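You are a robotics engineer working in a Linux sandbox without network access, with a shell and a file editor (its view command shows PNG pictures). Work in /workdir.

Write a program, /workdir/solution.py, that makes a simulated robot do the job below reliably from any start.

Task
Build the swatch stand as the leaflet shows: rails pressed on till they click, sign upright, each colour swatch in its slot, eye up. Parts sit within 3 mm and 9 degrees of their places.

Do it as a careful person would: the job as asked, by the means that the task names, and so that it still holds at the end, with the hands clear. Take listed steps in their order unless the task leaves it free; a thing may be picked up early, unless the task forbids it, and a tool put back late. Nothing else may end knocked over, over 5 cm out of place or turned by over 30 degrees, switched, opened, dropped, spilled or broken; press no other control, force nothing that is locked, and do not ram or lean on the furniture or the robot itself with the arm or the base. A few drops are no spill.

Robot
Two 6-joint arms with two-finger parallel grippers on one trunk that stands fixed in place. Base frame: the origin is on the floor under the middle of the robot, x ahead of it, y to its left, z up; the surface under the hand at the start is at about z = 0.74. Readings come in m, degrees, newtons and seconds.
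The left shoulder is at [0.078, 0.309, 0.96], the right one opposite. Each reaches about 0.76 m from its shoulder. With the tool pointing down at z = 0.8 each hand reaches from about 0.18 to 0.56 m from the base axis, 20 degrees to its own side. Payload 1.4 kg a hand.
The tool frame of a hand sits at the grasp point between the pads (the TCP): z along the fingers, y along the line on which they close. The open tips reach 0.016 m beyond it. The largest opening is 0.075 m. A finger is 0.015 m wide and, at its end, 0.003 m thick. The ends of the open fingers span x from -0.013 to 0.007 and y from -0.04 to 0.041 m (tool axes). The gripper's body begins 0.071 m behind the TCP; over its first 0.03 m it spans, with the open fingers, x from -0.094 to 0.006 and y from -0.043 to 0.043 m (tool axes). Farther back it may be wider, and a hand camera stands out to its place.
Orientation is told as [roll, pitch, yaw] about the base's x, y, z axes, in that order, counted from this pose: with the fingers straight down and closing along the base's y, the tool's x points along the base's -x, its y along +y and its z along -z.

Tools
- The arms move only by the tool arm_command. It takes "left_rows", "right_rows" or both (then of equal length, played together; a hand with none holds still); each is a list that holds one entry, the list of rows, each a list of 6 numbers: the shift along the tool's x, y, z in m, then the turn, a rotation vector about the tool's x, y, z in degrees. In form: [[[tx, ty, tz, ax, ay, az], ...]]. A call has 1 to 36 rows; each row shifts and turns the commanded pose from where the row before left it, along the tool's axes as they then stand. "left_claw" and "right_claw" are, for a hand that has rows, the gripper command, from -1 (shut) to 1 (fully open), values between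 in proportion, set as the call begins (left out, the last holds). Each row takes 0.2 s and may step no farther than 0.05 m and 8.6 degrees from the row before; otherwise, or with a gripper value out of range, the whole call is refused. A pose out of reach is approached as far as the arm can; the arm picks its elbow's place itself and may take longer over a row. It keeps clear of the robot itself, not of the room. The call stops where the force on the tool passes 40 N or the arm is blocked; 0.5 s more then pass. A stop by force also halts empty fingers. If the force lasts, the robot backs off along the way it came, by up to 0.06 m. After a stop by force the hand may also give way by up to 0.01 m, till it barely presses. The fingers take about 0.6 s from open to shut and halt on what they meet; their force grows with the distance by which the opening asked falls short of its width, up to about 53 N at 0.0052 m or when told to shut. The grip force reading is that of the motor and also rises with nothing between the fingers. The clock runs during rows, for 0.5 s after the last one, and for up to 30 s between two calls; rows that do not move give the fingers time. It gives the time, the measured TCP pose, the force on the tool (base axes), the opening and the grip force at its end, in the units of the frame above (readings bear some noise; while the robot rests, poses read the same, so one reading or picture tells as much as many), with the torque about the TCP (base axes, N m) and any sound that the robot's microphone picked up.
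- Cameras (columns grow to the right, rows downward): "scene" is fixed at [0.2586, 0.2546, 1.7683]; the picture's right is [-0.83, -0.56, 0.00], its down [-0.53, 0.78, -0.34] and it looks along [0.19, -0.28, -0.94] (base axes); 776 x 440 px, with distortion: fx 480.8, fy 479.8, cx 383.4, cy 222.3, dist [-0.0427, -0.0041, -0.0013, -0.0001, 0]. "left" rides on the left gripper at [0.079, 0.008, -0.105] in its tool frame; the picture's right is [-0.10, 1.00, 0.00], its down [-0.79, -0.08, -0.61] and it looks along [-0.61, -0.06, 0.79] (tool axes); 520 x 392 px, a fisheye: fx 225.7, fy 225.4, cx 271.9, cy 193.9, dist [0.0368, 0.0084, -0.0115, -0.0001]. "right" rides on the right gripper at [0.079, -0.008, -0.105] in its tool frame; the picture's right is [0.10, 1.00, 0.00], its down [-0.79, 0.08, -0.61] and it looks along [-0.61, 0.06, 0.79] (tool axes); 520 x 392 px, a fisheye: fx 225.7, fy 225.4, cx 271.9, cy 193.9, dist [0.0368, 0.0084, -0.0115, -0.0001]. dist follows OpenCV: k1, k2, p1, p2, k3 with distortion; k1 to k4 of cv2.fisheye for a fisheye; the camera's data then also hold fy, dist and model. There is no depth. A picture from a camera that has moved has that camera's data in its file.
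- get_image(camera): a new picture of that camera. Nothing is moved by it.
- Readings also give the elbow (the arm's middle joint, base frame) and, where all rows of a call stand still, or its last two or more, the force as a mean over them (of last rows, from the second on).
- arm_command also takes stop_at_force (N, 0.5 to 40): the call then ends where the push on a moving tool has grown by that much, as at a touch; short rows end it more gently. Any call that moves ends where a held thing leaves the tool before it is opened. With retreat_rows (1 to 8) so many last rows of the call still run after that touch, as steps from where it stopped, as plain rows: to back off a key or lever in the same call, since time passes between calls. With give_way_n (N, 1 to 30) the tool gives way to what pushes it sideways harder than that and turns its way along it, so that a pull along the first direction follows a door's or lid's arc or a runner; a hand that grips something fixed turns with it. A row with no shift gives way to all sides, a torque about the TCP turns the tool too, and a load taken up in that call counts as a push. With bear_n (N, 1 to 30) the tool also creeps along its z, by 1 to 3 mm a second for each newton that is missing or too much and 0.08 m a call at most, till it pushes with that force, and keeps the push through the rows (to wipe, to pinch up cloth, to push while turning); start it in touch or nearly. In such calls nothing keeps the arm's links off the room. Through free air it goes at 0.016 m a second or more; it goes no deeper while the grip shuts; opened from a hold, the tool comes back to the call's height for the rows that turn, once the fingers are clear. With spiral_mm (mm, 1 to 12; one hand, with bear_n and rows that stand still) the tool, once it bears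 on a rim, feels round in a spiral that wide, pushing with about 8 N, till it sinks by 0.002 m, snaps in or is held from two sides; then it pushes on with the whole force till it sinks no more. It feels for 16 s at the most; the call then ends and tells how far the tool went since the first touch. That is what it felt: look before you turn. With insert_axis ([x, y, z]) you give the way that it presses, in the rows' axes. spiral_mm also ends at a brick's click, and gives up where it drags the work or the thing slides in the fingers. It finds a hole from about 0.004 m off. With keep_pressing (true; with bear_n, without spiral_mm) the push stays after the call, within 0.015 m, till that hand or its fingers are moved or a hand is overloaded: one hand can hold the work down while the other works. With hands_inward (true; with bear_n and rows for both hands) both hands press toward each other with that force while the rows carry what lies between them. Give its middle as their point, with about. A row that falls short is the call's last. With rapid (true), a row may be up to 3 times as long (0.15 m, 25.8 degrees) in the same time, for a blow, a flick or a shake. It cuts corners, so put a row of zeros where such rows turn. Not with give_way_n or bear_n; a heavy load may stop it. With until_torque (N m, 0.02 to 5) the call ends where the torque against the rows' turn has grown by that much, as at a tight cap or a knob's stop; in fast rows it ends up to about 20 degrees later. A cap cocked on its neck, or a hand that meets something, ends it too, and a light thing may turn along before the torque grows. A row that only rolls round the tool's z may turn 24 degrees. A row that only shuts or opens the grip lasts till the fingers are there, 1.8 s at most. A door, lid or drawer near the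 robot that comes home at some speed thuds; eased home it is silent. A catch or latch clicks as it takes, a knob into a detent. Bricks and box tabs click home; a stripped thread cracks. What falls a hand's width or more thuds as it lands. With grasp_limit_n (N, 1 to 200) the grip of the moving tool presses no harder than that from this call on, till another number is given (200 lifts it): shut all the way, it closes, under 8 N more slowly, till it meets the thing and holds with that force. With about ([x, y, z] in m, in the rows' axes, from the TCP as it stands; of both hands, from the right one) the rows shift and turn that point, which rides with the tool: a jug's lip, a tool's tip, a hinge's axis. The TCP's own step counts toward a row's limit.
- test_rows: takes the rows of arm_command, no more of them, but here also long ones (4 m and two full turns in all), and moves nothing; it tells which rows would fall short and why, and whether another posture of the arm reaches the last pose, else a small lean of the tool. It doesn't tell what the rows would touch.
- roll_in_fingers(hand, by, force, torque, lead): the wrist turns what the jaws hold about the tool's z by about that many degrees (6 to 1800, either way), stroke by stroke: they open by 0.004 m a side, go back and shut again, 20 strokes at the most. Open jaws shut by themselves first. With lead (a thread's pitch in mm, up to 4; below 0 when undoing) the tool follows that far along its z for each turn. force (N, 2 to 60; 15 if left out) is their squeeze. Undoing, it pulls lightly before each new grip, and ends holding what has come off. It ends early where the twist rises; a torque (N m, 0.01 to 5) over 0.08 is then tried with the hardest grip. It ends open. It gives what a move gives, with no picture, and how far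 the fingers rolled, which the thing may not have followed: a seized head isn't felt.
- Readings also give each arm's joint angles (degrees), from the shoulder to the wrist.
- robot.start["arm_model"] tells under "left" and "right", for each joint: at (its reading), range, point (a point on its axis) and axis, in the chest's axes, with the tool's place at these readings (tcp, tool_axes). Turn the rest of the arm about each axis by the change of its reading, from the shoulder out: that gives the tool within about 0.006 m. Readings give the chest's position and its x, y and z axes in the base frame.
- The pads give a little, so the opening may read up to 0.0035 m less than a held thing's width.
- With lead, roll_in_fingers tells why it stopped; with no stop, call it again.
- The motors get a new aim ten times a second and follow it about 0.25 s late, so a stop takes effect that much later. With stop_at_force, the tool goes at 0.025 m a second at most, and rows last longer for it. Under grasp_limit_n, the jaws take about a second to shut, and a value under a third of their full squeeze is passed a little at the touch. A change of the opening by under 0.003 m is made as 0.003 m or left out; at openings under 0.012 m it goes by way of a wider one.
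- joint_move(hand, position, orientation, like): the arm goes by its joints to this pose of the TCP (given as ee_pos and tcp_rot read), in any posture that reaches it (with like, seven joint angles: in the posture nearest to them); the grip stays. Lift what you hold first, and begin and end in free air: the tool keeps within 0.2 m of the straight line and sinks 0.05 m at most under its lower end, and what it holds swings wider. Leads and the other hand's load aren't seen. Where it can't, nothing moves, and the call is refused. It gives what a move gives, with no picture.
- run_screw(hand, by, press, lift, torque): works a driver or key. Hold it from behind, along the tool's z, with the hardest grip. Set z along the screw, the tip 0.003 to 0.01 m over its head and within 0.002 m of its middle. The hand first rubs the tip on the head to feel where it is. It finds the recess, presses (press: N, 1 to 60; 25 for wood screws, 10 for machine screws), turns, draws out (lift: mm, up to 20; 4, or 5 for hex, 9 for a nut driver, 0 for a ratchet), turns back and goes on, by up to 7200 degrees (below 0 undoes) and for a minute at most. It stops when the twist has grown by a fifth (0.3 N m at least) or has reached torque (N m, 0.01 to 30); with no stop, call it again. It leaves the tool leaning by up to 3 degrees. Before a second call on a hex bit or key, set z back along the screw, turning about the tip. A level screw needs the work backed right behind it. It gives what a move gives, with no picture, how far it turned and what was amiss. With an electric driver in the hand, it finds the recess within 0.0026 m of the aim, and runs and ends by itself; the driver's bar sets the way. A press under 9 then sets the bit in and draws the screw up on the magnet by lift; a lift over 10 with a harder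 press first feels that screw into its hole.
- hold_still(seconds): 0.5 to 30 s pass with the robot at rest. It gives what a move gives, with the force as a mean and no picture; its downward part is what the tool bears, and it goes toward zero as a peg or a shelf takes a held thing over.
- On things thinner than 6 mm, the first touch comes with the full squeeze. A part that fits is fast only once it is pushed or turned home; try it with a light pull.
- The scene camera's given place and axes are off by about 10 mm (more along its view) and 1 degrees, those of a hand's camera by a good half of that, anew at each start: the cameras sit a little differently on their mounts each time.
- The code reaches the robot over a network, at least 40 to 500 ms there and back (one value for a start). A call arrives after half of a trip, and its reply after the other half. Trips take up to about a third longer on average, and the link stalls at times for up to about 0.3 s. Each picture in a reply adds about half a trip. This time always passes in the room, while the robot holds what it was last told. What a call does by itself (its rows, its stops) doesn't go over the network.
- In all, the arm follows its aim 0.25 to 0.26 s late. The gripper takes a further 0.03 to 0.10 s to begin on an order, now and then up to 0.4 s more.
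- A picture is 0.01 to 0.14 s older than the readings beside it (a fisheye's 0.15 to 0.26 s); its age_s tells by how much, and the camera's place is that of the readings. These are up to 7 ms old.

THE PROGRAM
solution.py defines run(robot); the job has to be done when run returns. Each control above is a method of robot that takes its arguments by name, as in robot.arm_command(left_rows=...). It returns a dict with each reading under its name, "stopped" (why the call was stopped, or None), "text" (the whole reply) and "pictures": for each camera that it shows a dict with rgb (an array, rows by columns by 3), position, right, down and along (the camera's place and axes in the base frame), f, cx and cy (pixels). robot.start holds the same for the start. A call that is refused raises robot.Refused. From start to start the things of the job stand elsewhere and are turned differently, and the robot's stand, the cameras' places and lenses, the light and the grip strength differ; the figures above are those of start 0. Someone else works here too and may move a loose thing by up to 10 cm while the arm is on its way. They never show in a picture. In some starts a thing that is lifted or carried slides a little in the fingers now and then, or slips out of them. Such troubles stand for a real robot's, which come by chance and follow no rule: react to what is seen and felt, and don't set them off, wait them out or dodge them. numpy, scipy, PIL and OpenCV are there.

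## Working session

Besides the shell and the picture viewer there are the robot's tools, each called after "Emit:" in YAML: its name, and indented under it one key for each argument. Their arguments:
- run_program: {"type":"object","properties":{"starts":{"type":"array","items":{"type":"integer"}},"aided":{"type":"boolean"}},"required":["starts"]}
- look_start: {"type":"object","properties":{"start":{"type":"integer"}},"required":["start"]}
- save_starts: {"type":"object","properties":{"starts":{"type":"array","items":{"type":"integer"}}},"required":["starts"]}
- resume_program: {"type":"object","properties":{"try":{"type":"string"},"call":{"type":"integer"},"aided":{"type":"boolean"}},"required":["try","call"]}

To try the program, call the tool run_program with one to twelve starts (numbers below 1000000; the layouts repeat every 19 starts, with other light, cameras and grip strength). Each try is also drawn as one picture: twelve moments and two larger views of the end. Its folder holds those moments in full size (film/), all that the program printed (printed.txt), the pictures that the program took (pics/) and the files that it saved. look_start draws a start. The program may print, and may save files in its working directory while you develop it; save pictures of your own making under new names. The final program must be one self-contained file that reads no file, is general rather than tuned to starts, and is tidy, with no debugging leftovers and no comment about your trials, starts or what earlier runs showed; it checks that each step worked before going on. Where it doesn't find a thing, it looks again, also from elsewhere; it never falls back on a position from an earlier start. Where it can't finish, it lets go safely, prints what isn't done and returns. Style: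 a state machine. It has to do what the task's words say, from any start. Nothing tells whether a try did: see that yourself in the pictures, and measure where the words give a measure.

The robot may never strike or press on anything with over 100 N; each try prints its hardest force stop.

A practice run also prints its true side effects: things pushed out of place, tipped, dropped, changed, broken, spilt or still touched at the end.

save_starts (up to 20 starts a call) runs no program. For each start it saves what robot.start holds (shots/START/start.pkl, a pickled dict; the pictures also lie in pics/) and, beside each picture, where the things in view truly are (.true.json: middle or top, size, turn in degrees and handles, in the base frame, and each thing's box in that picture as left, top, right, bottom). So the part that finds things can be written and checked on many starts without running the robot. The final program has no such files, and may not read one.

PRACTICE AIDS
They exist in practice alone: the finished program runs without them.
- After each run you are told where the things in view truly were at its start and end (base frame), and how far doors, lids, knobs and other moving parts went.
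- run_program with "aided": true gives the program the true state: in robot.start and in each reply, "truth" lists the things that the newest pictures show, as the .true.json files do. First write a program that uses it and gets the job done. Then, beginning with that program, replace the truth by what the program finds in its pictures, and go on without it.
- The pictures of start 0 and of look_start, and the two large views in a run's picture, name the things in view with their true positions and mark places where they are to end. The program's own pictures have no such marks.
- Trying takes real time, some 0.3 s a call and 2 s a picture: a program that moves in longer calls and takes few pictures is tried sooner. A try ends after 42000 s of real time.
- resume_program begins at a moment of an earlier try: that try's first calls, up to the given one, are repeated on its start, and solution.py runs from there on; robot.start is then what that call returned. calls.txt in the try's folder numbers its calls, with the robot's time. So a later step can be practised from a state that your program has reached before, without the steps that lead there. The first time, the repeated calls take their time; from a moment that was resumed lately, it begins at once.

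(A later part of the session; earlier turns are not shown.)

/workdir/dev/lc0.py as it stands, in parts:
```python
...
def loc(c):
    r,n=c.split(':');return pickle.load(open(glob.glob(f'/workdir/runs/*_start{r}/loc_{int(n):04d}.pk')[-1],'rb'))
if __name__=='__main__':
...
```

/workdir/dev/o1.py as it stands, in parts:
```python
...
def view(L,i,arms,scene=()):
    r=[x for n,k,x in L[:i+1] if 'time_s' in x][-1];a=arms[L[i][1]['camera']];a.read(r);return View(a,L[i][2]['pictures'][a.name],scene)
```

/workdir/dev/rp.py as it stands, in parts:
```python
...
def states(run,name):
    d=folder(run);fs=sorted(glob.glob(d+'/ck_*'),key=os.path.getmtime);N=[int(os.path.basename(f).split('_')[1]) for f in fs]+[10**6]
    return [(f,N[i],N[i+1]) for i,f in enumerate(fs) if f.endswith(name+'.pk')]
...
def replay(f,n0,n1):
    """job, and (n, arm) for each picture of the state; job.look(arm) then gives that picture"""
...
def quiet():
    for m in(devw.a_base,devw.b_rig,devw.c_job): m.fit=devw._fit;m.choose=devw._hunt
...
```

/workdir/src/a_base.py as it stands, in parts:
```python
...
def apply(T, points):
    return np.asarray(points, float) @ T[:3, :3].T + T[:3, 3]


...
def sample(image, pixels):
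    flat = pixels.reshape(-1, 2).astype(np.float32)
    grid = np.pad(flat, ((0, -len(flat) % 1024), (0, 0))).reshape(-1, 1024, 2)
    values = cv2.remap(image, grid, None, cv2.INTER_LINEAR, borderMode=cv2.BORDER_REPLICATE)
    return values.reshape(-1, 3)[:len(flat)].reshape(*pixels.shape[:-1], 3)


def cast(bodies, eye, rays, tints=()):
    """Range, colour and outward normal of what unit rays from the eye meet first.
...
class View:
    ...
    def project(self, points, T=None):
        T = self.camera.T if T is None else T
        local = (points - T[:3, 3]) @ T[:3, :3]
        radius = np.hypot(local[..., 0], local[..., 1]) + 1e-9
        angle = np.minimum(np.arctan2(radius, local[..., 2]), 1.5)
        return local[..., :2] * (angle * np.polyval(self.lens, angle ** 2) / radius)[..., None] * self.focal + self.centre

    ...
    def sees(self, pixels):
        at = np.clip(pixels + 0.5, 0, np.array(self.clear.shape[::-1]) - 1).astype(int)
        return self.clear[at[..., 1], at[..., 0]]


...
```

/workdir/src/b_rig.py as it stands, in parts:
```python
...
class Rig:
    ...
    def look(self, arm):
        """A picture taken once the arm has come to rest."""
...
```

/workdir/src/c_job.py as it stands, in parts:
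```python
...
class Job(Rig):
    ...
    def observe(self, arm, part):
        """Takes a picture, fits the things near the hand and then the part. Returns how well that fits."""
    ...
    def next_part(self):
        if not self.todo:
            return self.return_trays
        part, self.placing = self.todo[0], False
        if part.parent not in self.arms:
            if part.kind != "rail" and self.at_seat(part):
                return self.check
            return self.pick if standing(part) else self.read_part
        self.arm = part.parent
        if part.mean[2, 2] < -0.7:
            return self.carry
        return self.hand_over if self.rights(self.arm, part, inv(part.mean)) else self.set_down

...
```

View /workdir/v/b.png

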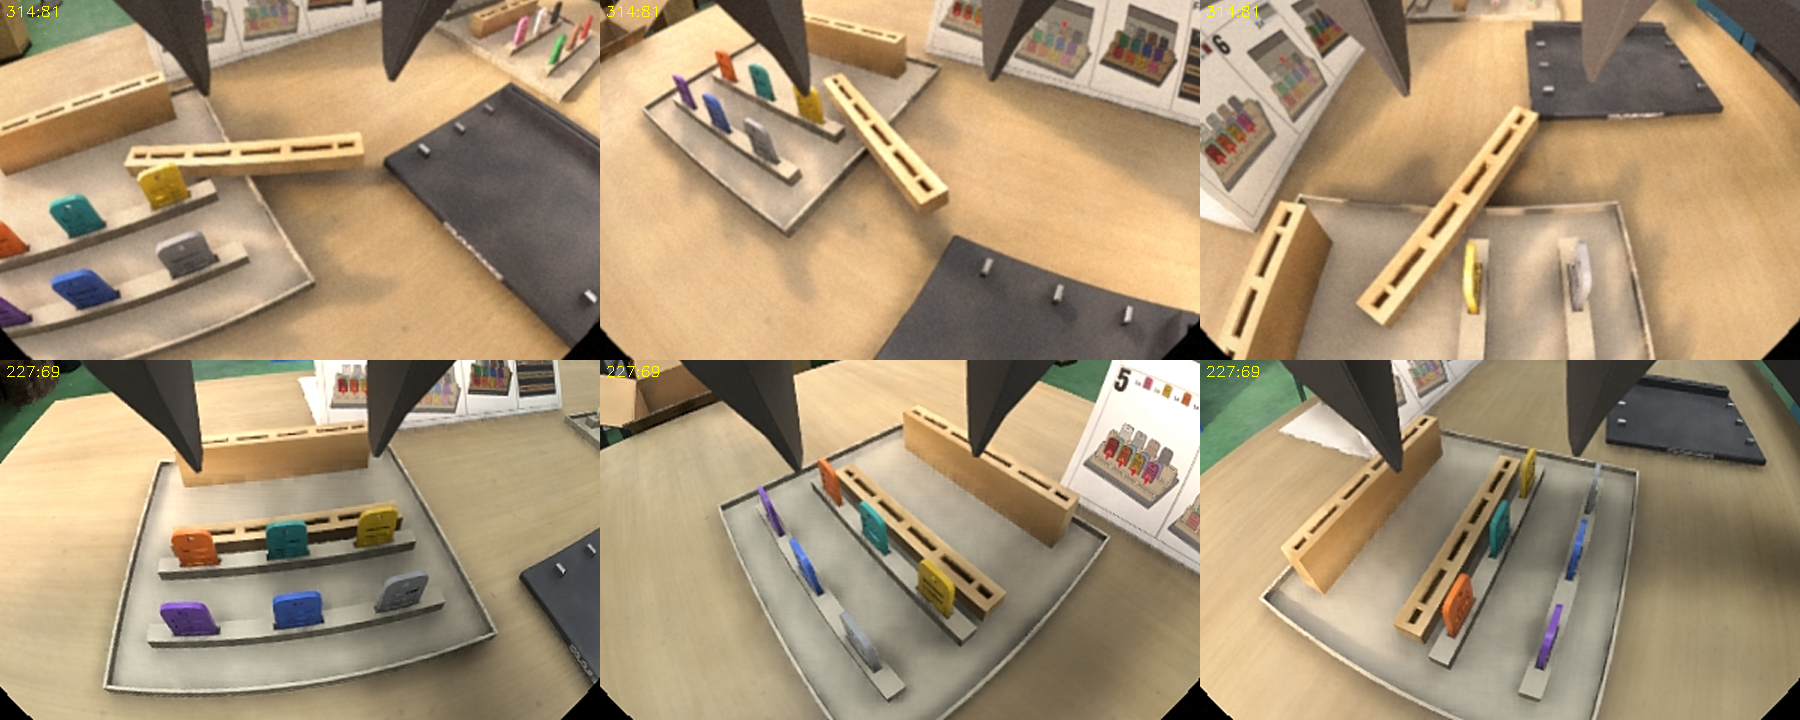

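View /workdir/v/a.png

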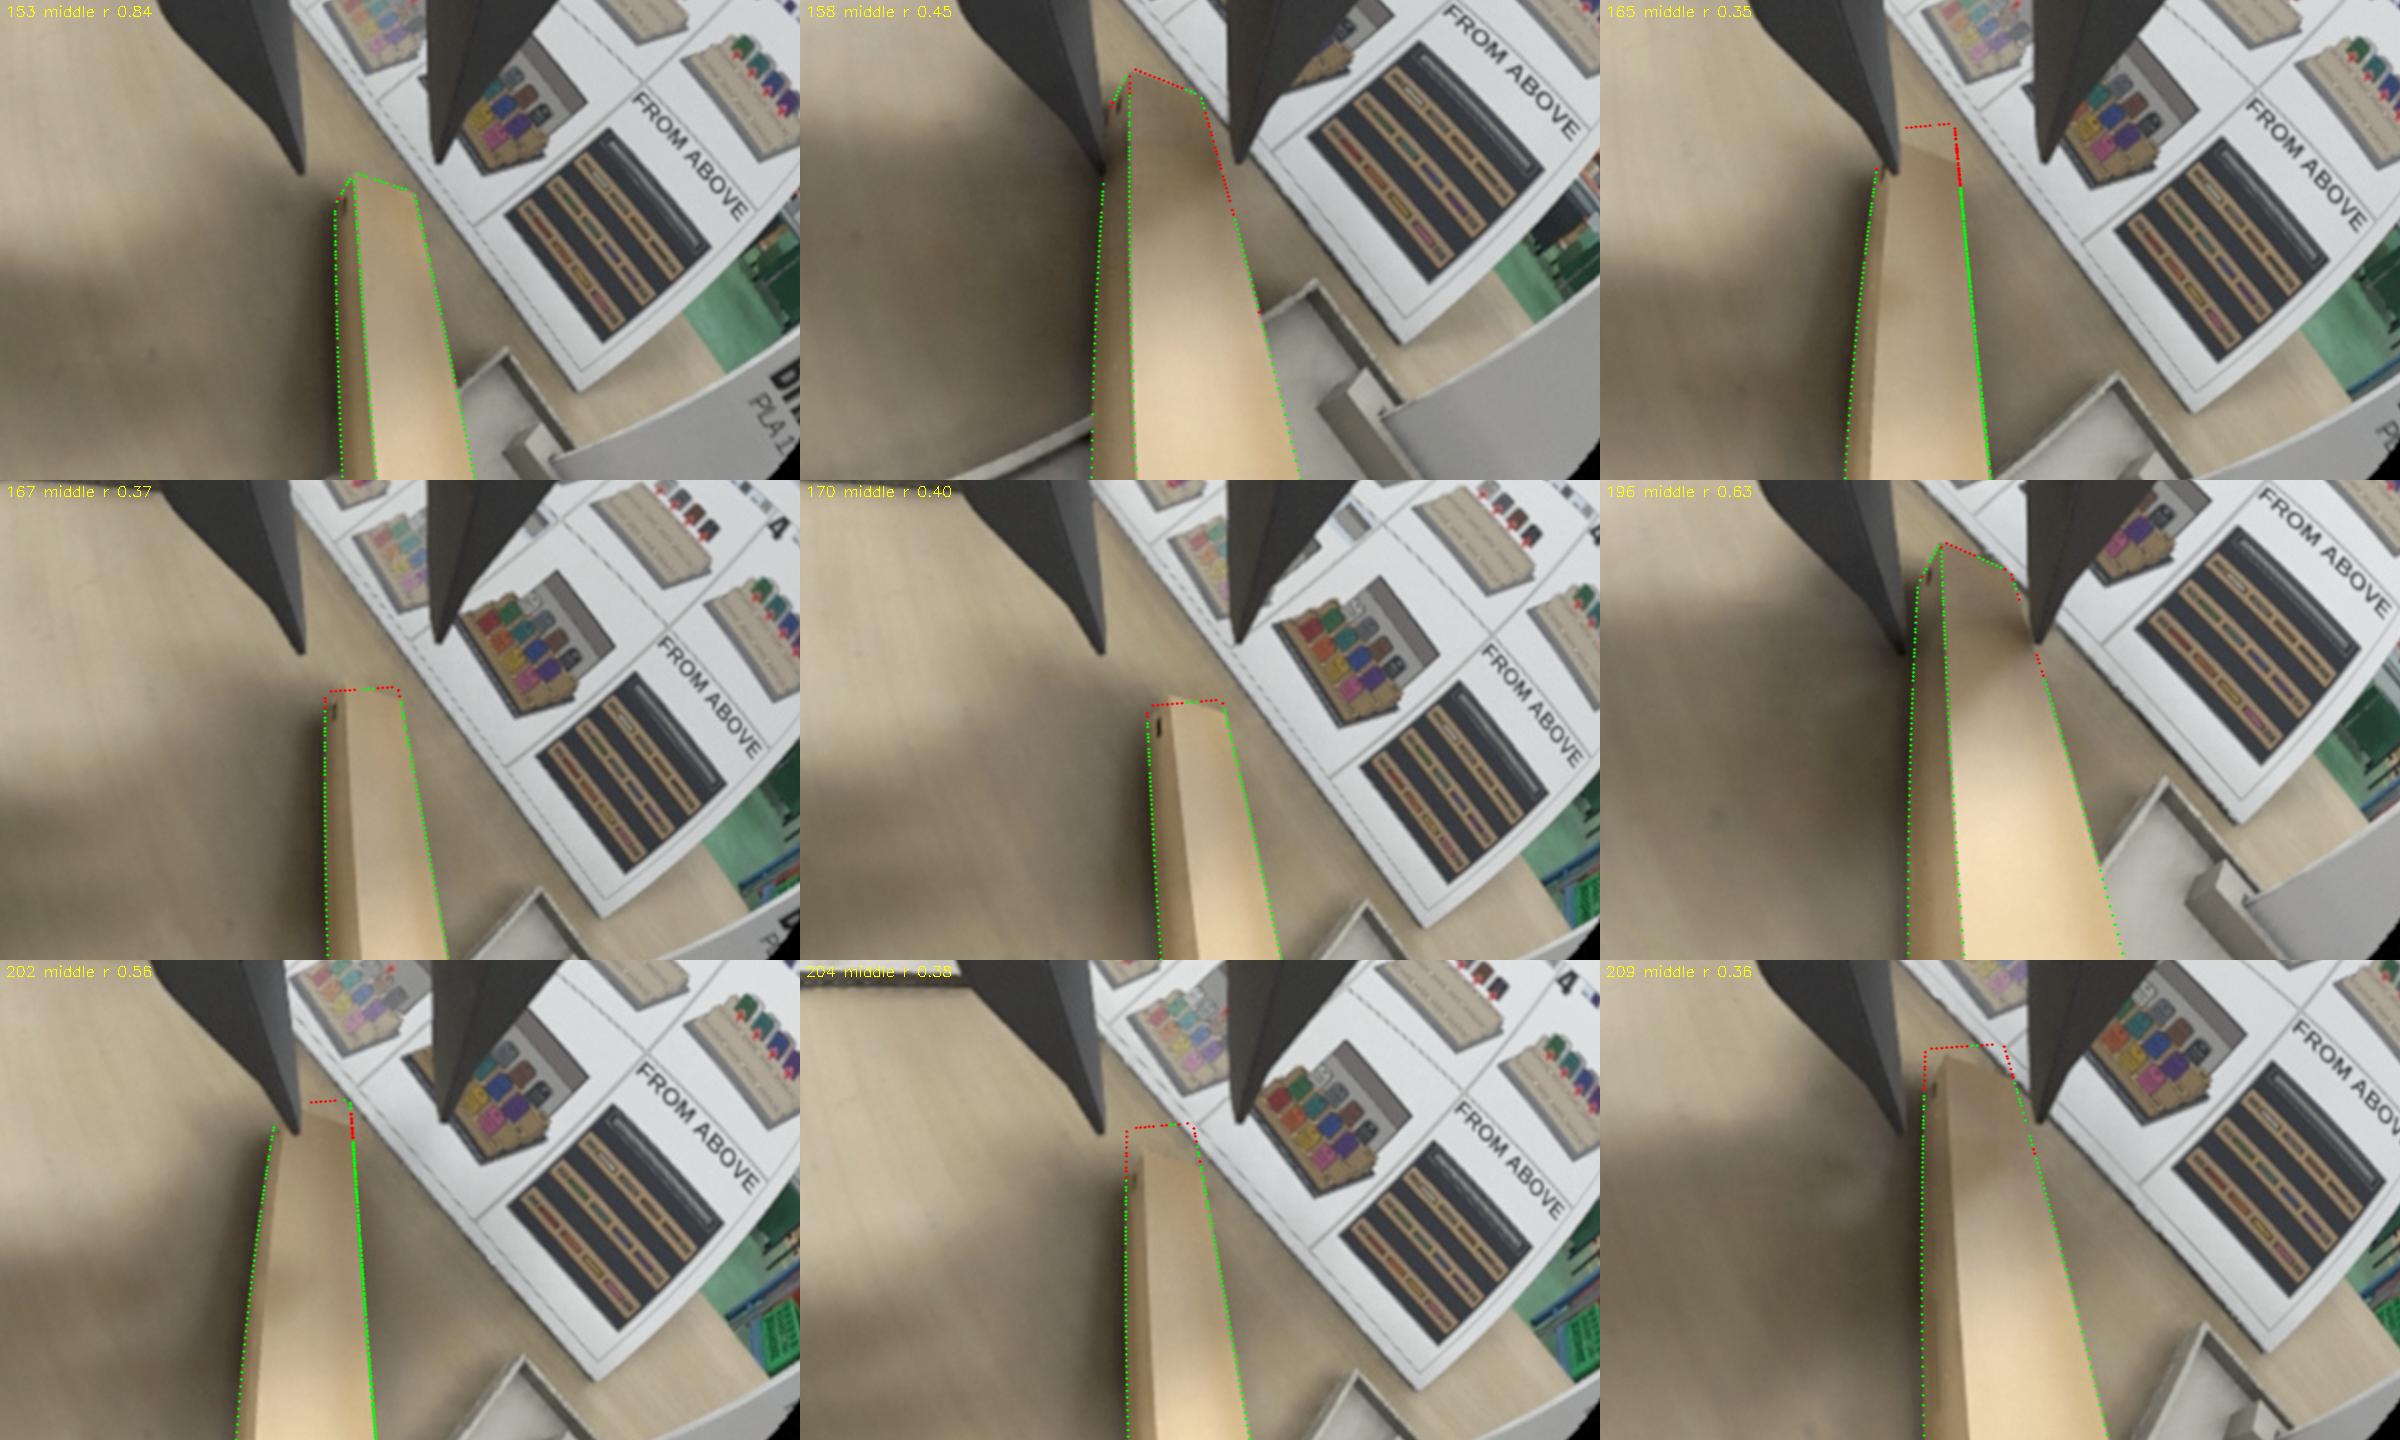

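View /workdir/v/a.png

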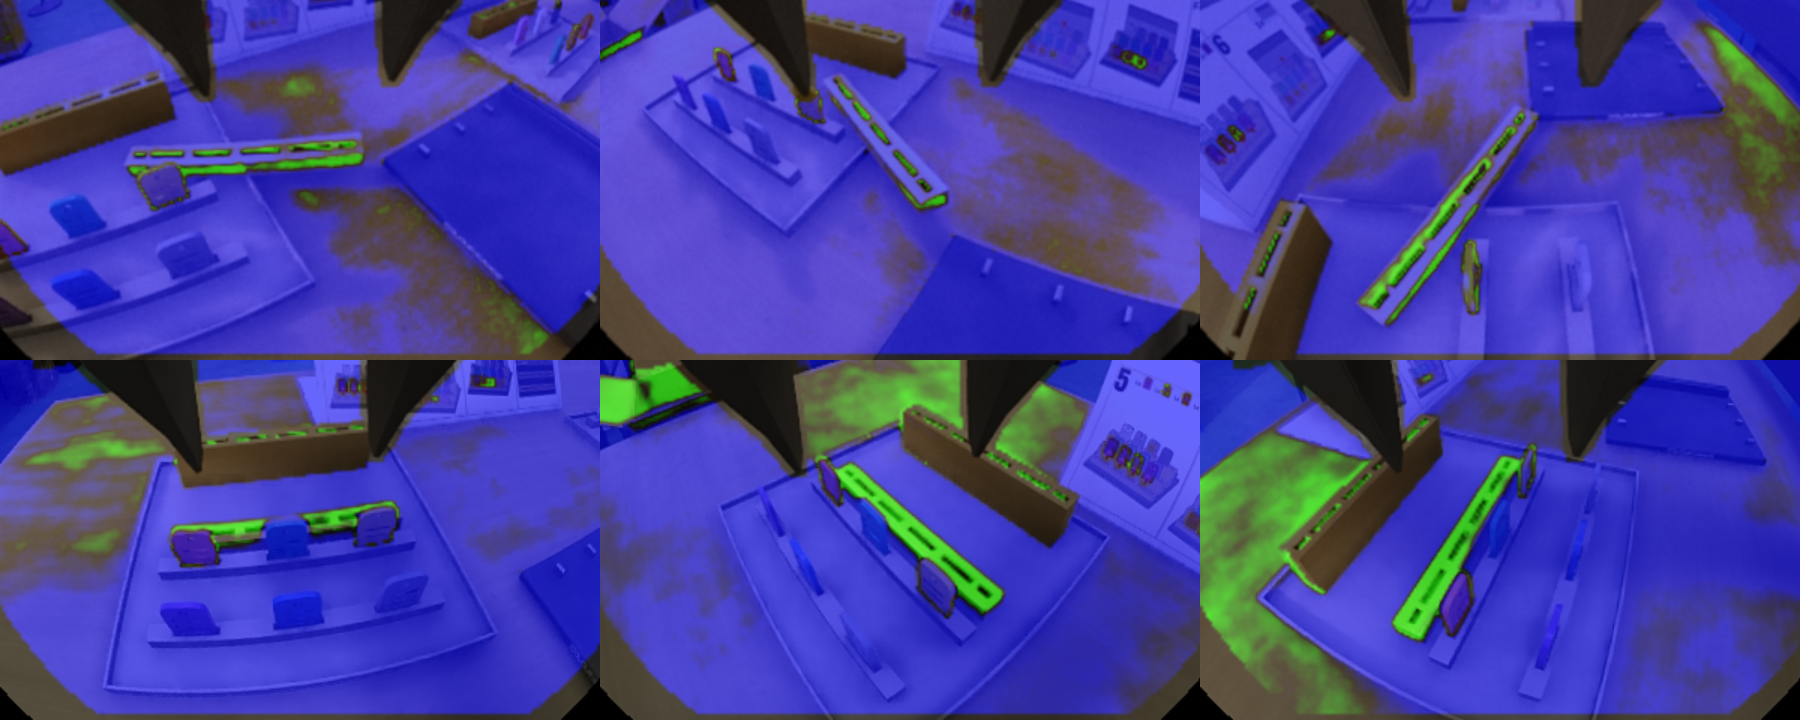

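View /workdir/v/a.png

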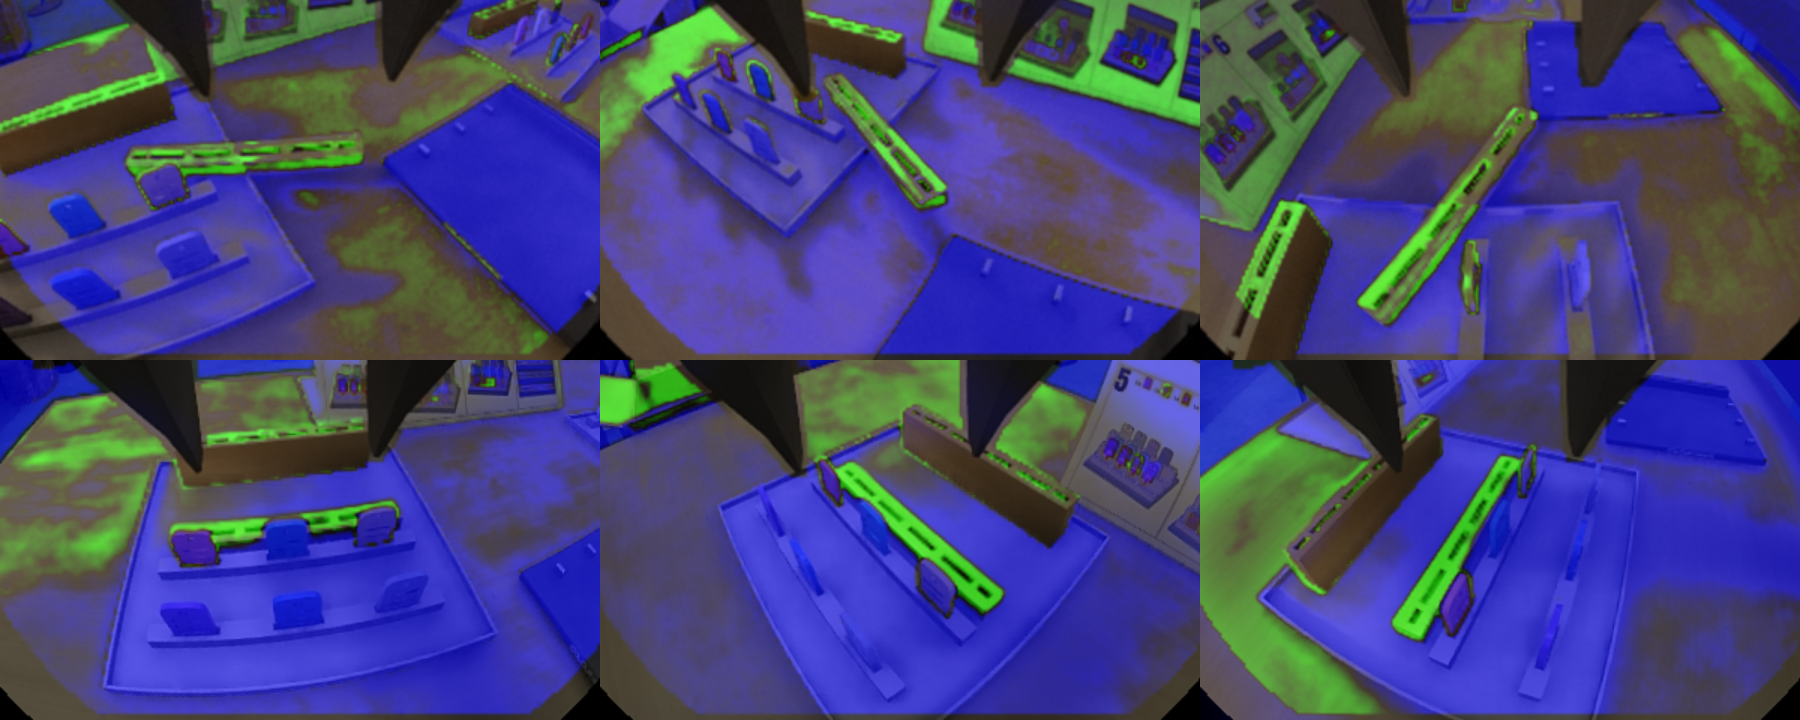

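```bash
cd /workdir/dev; cat > sl0.py <<'E'
from rp import *
quiet()
def slot_share(view, rail, scene):
    eye = view.camera.T[:3, 3]
    top = apply(inv(rail.T), eye)[2] > rail.height / 2
    spots = apply(rail.T, [[(x, y, rail.height * top) for y in range(-9, 10)] for x in range(-74, 75, 3)])
    pixels, ranges = view.project(spots), np.linalg.norm(spots[:, 9] - eye, axis=1)
    rays = (spots[:, 9] - eye) / ranges[:, None]
    shows = view.sees(pixels).all(1) & (np.abs(rays @ rail.T[:3, 2]) > ranges / 600) & (cast(scene, eye, rays)[0] > ranges - 3)
    bright = sample(view.rgb, pixels).mean(-1) + 10
    flanks = np.minimum(np.maximum.accumulate(bright, 1), np.maximum.accumulate(bright[:, ::-1], 1)[:, ::-1])
    depth=(bright / flanks).min(1)[shows]
    return top, shows.sum(), np.percentile(depth,(25,50,75)).round(2) if shows.any() else None
for run in sys.argv[2:]:
  for d in sorted(glob.glob('/workdir/runs/'+run)):
    for name in sys.argv[1].split(','):
      for f,n0,n1 in states(os.path.basename(d),name):
        s,g=replay(f,n0,n1);part=s.todo[0]
        if part.kind!='rail': continue
        for k,arm in g:
            if name=='carry' and arm is not s.arm: continue
            try: s.placing=name=='carry';s.observe(arm,part)
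            except Trouble: pass
            print(os.path.basename(d),name,k,arm.name[0],part.name[:4],*slot_share(s.look(arm),part,s.scene),flush=True)
            if name!='hand_over' or arm is not s.arm: break
E
sleep 420; sort /tmp/l0.txt /tmp/l1.txt
```

```text
032_300:064 low  FOUND e0.86 c0.43 off 8/-0 dist 5 16s
032_300:116 midd FOUND e0.85 c0.37 off 5/1 dist 62 23s
032_300:139 midd FOUND e0.86 c0.38 off 5/0 dist 18 23s
032_300:162 midd FOUND e0.86 c0.41 off 5/-0 dist 18 23s
032_300:194 midd FOUND e0.89 c0.37 off 5/-0 dist 22 19s
032_300:208 midd FOUND e0.89 c0.38 off 5/-0 dist 20 24s
032_300:221 midd FOUND e0.89 c0.27 off 5/-0 dist 26 25s
032_300:234 midd FOUND e0.88 c0.36 off 5/-0 dist 24 24s
032_301:081 low  FOUND e0.86 c0.36 off 16/-0 dist 8 16s
032_301:135 midd FOUND e0.84 c0.49 off 14/-1 dist 10 23s
032_301:158 midd FOUND e0.83 c0.45 off 14/-0 dist 13 19s
032_302:084 low  FOUND e0.85 c0.72 off 6/0 dist 5 15s
032_302:124 midd FOUND e0.85 c0.53 off 4/1 dist 21 18s
032_302:204 high FOUND e0.84 c0.60 13s
032_303:085 low  FOUND e0.86 c0.36 off 64/-4 dist 36 17s
032_303:108 low  FOUND e0.87 c0.32 off 64/-4 dist 48 16s
032_303:116 low  FOUND e0.83 c0.34 off 64/-4 dist 53 16s
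032_303:139 low  FOUND e0.87 c0.27 off 64/-4 dist 47 16s
032_303:161 low  FOUND e0.83 c0.29 off 63/-5 dist 46 16s
032_304:068 low  FOUND e0.90 c0.35 off 8/-0 dist 75 16s
032_304:115 midd FOUND e0.80 c0.36 off 7/-0 dist 49 21s
032_305:067 low  FOUND e0.80 c0.47 off 10/-1 dist 24 20s
032_305:112 midd FOUND e0.88 c0.60 off 15/-1 dist 12 20s
032_305:119 midd FOUND e0.87 c0.58 off 15/-1 dist 13 21s
032_305:126 midd FOUND e0.58 c0.25 off 11/9 dist 223 17s
032_305:134 midd none dist 292 20s
032_305:141 midd FOUND e0.84 c0.08 off 377/-86 dist 292 18s
032_305:176 midd none dist 320 17s
032_305:187 midd none dist 353 16s
032_305:206 midd FOUND e0.78 c0.21 off 393/-86 dist 334 16s
032_306:069 low  FOUND e0.70 c0.61 off 7/-2 dist 6 16s
032_306:152 high FOUND e0.82 c0.64 13s
032_307:101 low  FOUND e0.83 c0.63 off 8/-1 dist 9 18s
032_307:173 midd FOUND e0.88 c0.47 off 15/-1 dist 13 19s
032_307:197 midd FOUND e0.88 c0.44 off 14/-1 dist 18 18s
032_307:222 midd FOUND e0.89 c0.42 off 14/-1 dist 24 14s
032_307:246 midd FOUND e0.89 c0.44 off 13/-0 dist 25 18s
032_307:265 midd FOUND e0.86 c0.44 off 14/-0 dist 30 18s
032_307:284 midd FOUND e0.81 c0.39 off 14/-0 dist 30 16s
032_307:302 midd FOUND e0.85 c0.39 off 13/-0 dist 28 15s
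032_307:362 high FOUND e0.85 c0.66 20s
036_227:069 low  FOUND e0.86 c0.35 off 47/-4 dist 34 14s
036_227:076 low  FOUND e0.86 c0.22 off 49/-5 dist 25 13s
036_227:084 low  none dist 199 15s
036_227:092 low  none dist 325 17s
036_227:099 low  none dist 325 12s
036_227:106 low  none dist 625 9s
036_227:113 low  none dist 625 14s
036_227:121 low  FOUND e0.87 c0.30 off 46/-4 dist 34 14s
036_227:203 low  none dist 327 12s
036_227:210 low  none dist 627 8s
036_227:217 low  none dist 627 14s
036_227:225 low  FOUND e0.88 c0.31 off 45/-4 dist 34 14s
036_227:274 midd FOUND e0.82 c0.33 off 37/-4 dist 36 7s
036_227:348 high FOUND e0.80 c0.52 15s
036_227:370 high FOUND e0.78 c0.57 18s
036_300:067 low  FOUND e0.86 c0.42 off 7/-0 dist 6 14s
036_300:116 midd FOUND e0.85 c0.35 off 5/0 dist 63 22s
036_303:070 low  FOUND e0.79 c0.37 off 46/-4 dist 32 13s
036_303:224 high FOUND e0.83 c0.53 13s
036_303:270 high FOUND e0.89 c0.88 23s
036_305:067 low  FOUND e0.80 c0.51 off 10/-1 dist 22 18s
036_305:118 midd FOUND e0.78 c0.63 off 15/-1 dist 48 21s
036_305:184 high FOUND e0.71 c0.52 6s
036_305:208 high FOUND e0.84 c0.69 22s
036_307:113 low  FOUND e0.82 c0.56 off 7/-1 dist 26 14s
036_307:185 midd FOUND e0.85 c0.41 off 13/-1 dist 23 15s
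036_307:265 high FOUND e0.83 c0.64 15s
036_308:097 low  FOUND e0.85 c0.52 off 3/1 dist 34 17s
036_308:151 midd FOUND e0.79 c0.53 off 2/0 dist 113 16s
036_308:188 midd FOUND e0.77 c0.47 off 3/1 dist 31 15s
036_308:222 midd FOUND e0.86 c0.48 off 3/-0 dist 24 19s
036_308:260 midd FOUND e0.82 c0.45 off 3/-0 dist 39 17s
036_308:268 midd FOUND e0.80 c0.50 off 2/-0 dist 15 15s
036_308:276 midd FOUND e0.79 c0.43 off 2/-0 dist 14 13s
036_309:067 low  FOUND e0.63 c0.62 off 16/-1 dist 55 13s
036_310:065 low  FOUND e0.81 c0.64 off 31/-3 dist 25 15s
036_310:112 midd FOUND e0.80 c0.85 off 20/-3 dist 21 7s
036_310:162 high none 21s
036_310:169 high none 19s
036_310:176 high none 21s
036_310:183 high FOUND e0.49 c0.19 25s
036_310:211 high FOUND e0.57 c0.58 23s
036_311:077 low  FOUND e0.86 c0.36 off 9/1 dist 36 17s
036_311:161 midd FOUND e0.84 c0.59 off 6/0 dist 22 23s
036_311:211 high FOUND e0.82 c0.65 21s
036_312:066 low  FOUND e0.85 c0.43 off 19/1 dist 11 19s
036_312:122 midd FOUND e0.79 c0.46 off 11/1 dist 32 20s
036_313:079 low  FOUND e0.86 c0.27 off 8/-1 dist 10 15s
036_313:131 midd FOUND e0.84 c0.39 off 12/-0 dist 51 20s
036_313:180 high FOUND e0.77 c0.39 16s
036_314:081 low  none dist 53 18s
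036_314:088 low  none dist 186 22s
036_314:095 low  FOUND e0.60 c0.28 off 11/-2 dist 114 16s
036_314:102 low  none dist 186 17s
036_314:109 low  none dist 177 18s
036_314:117 low  none dist 486 15s
036_314:124 low  none dist 486 19s
036_314:132 low  none dist 53 23s
036_314:183 low  none dist 53 18s
```

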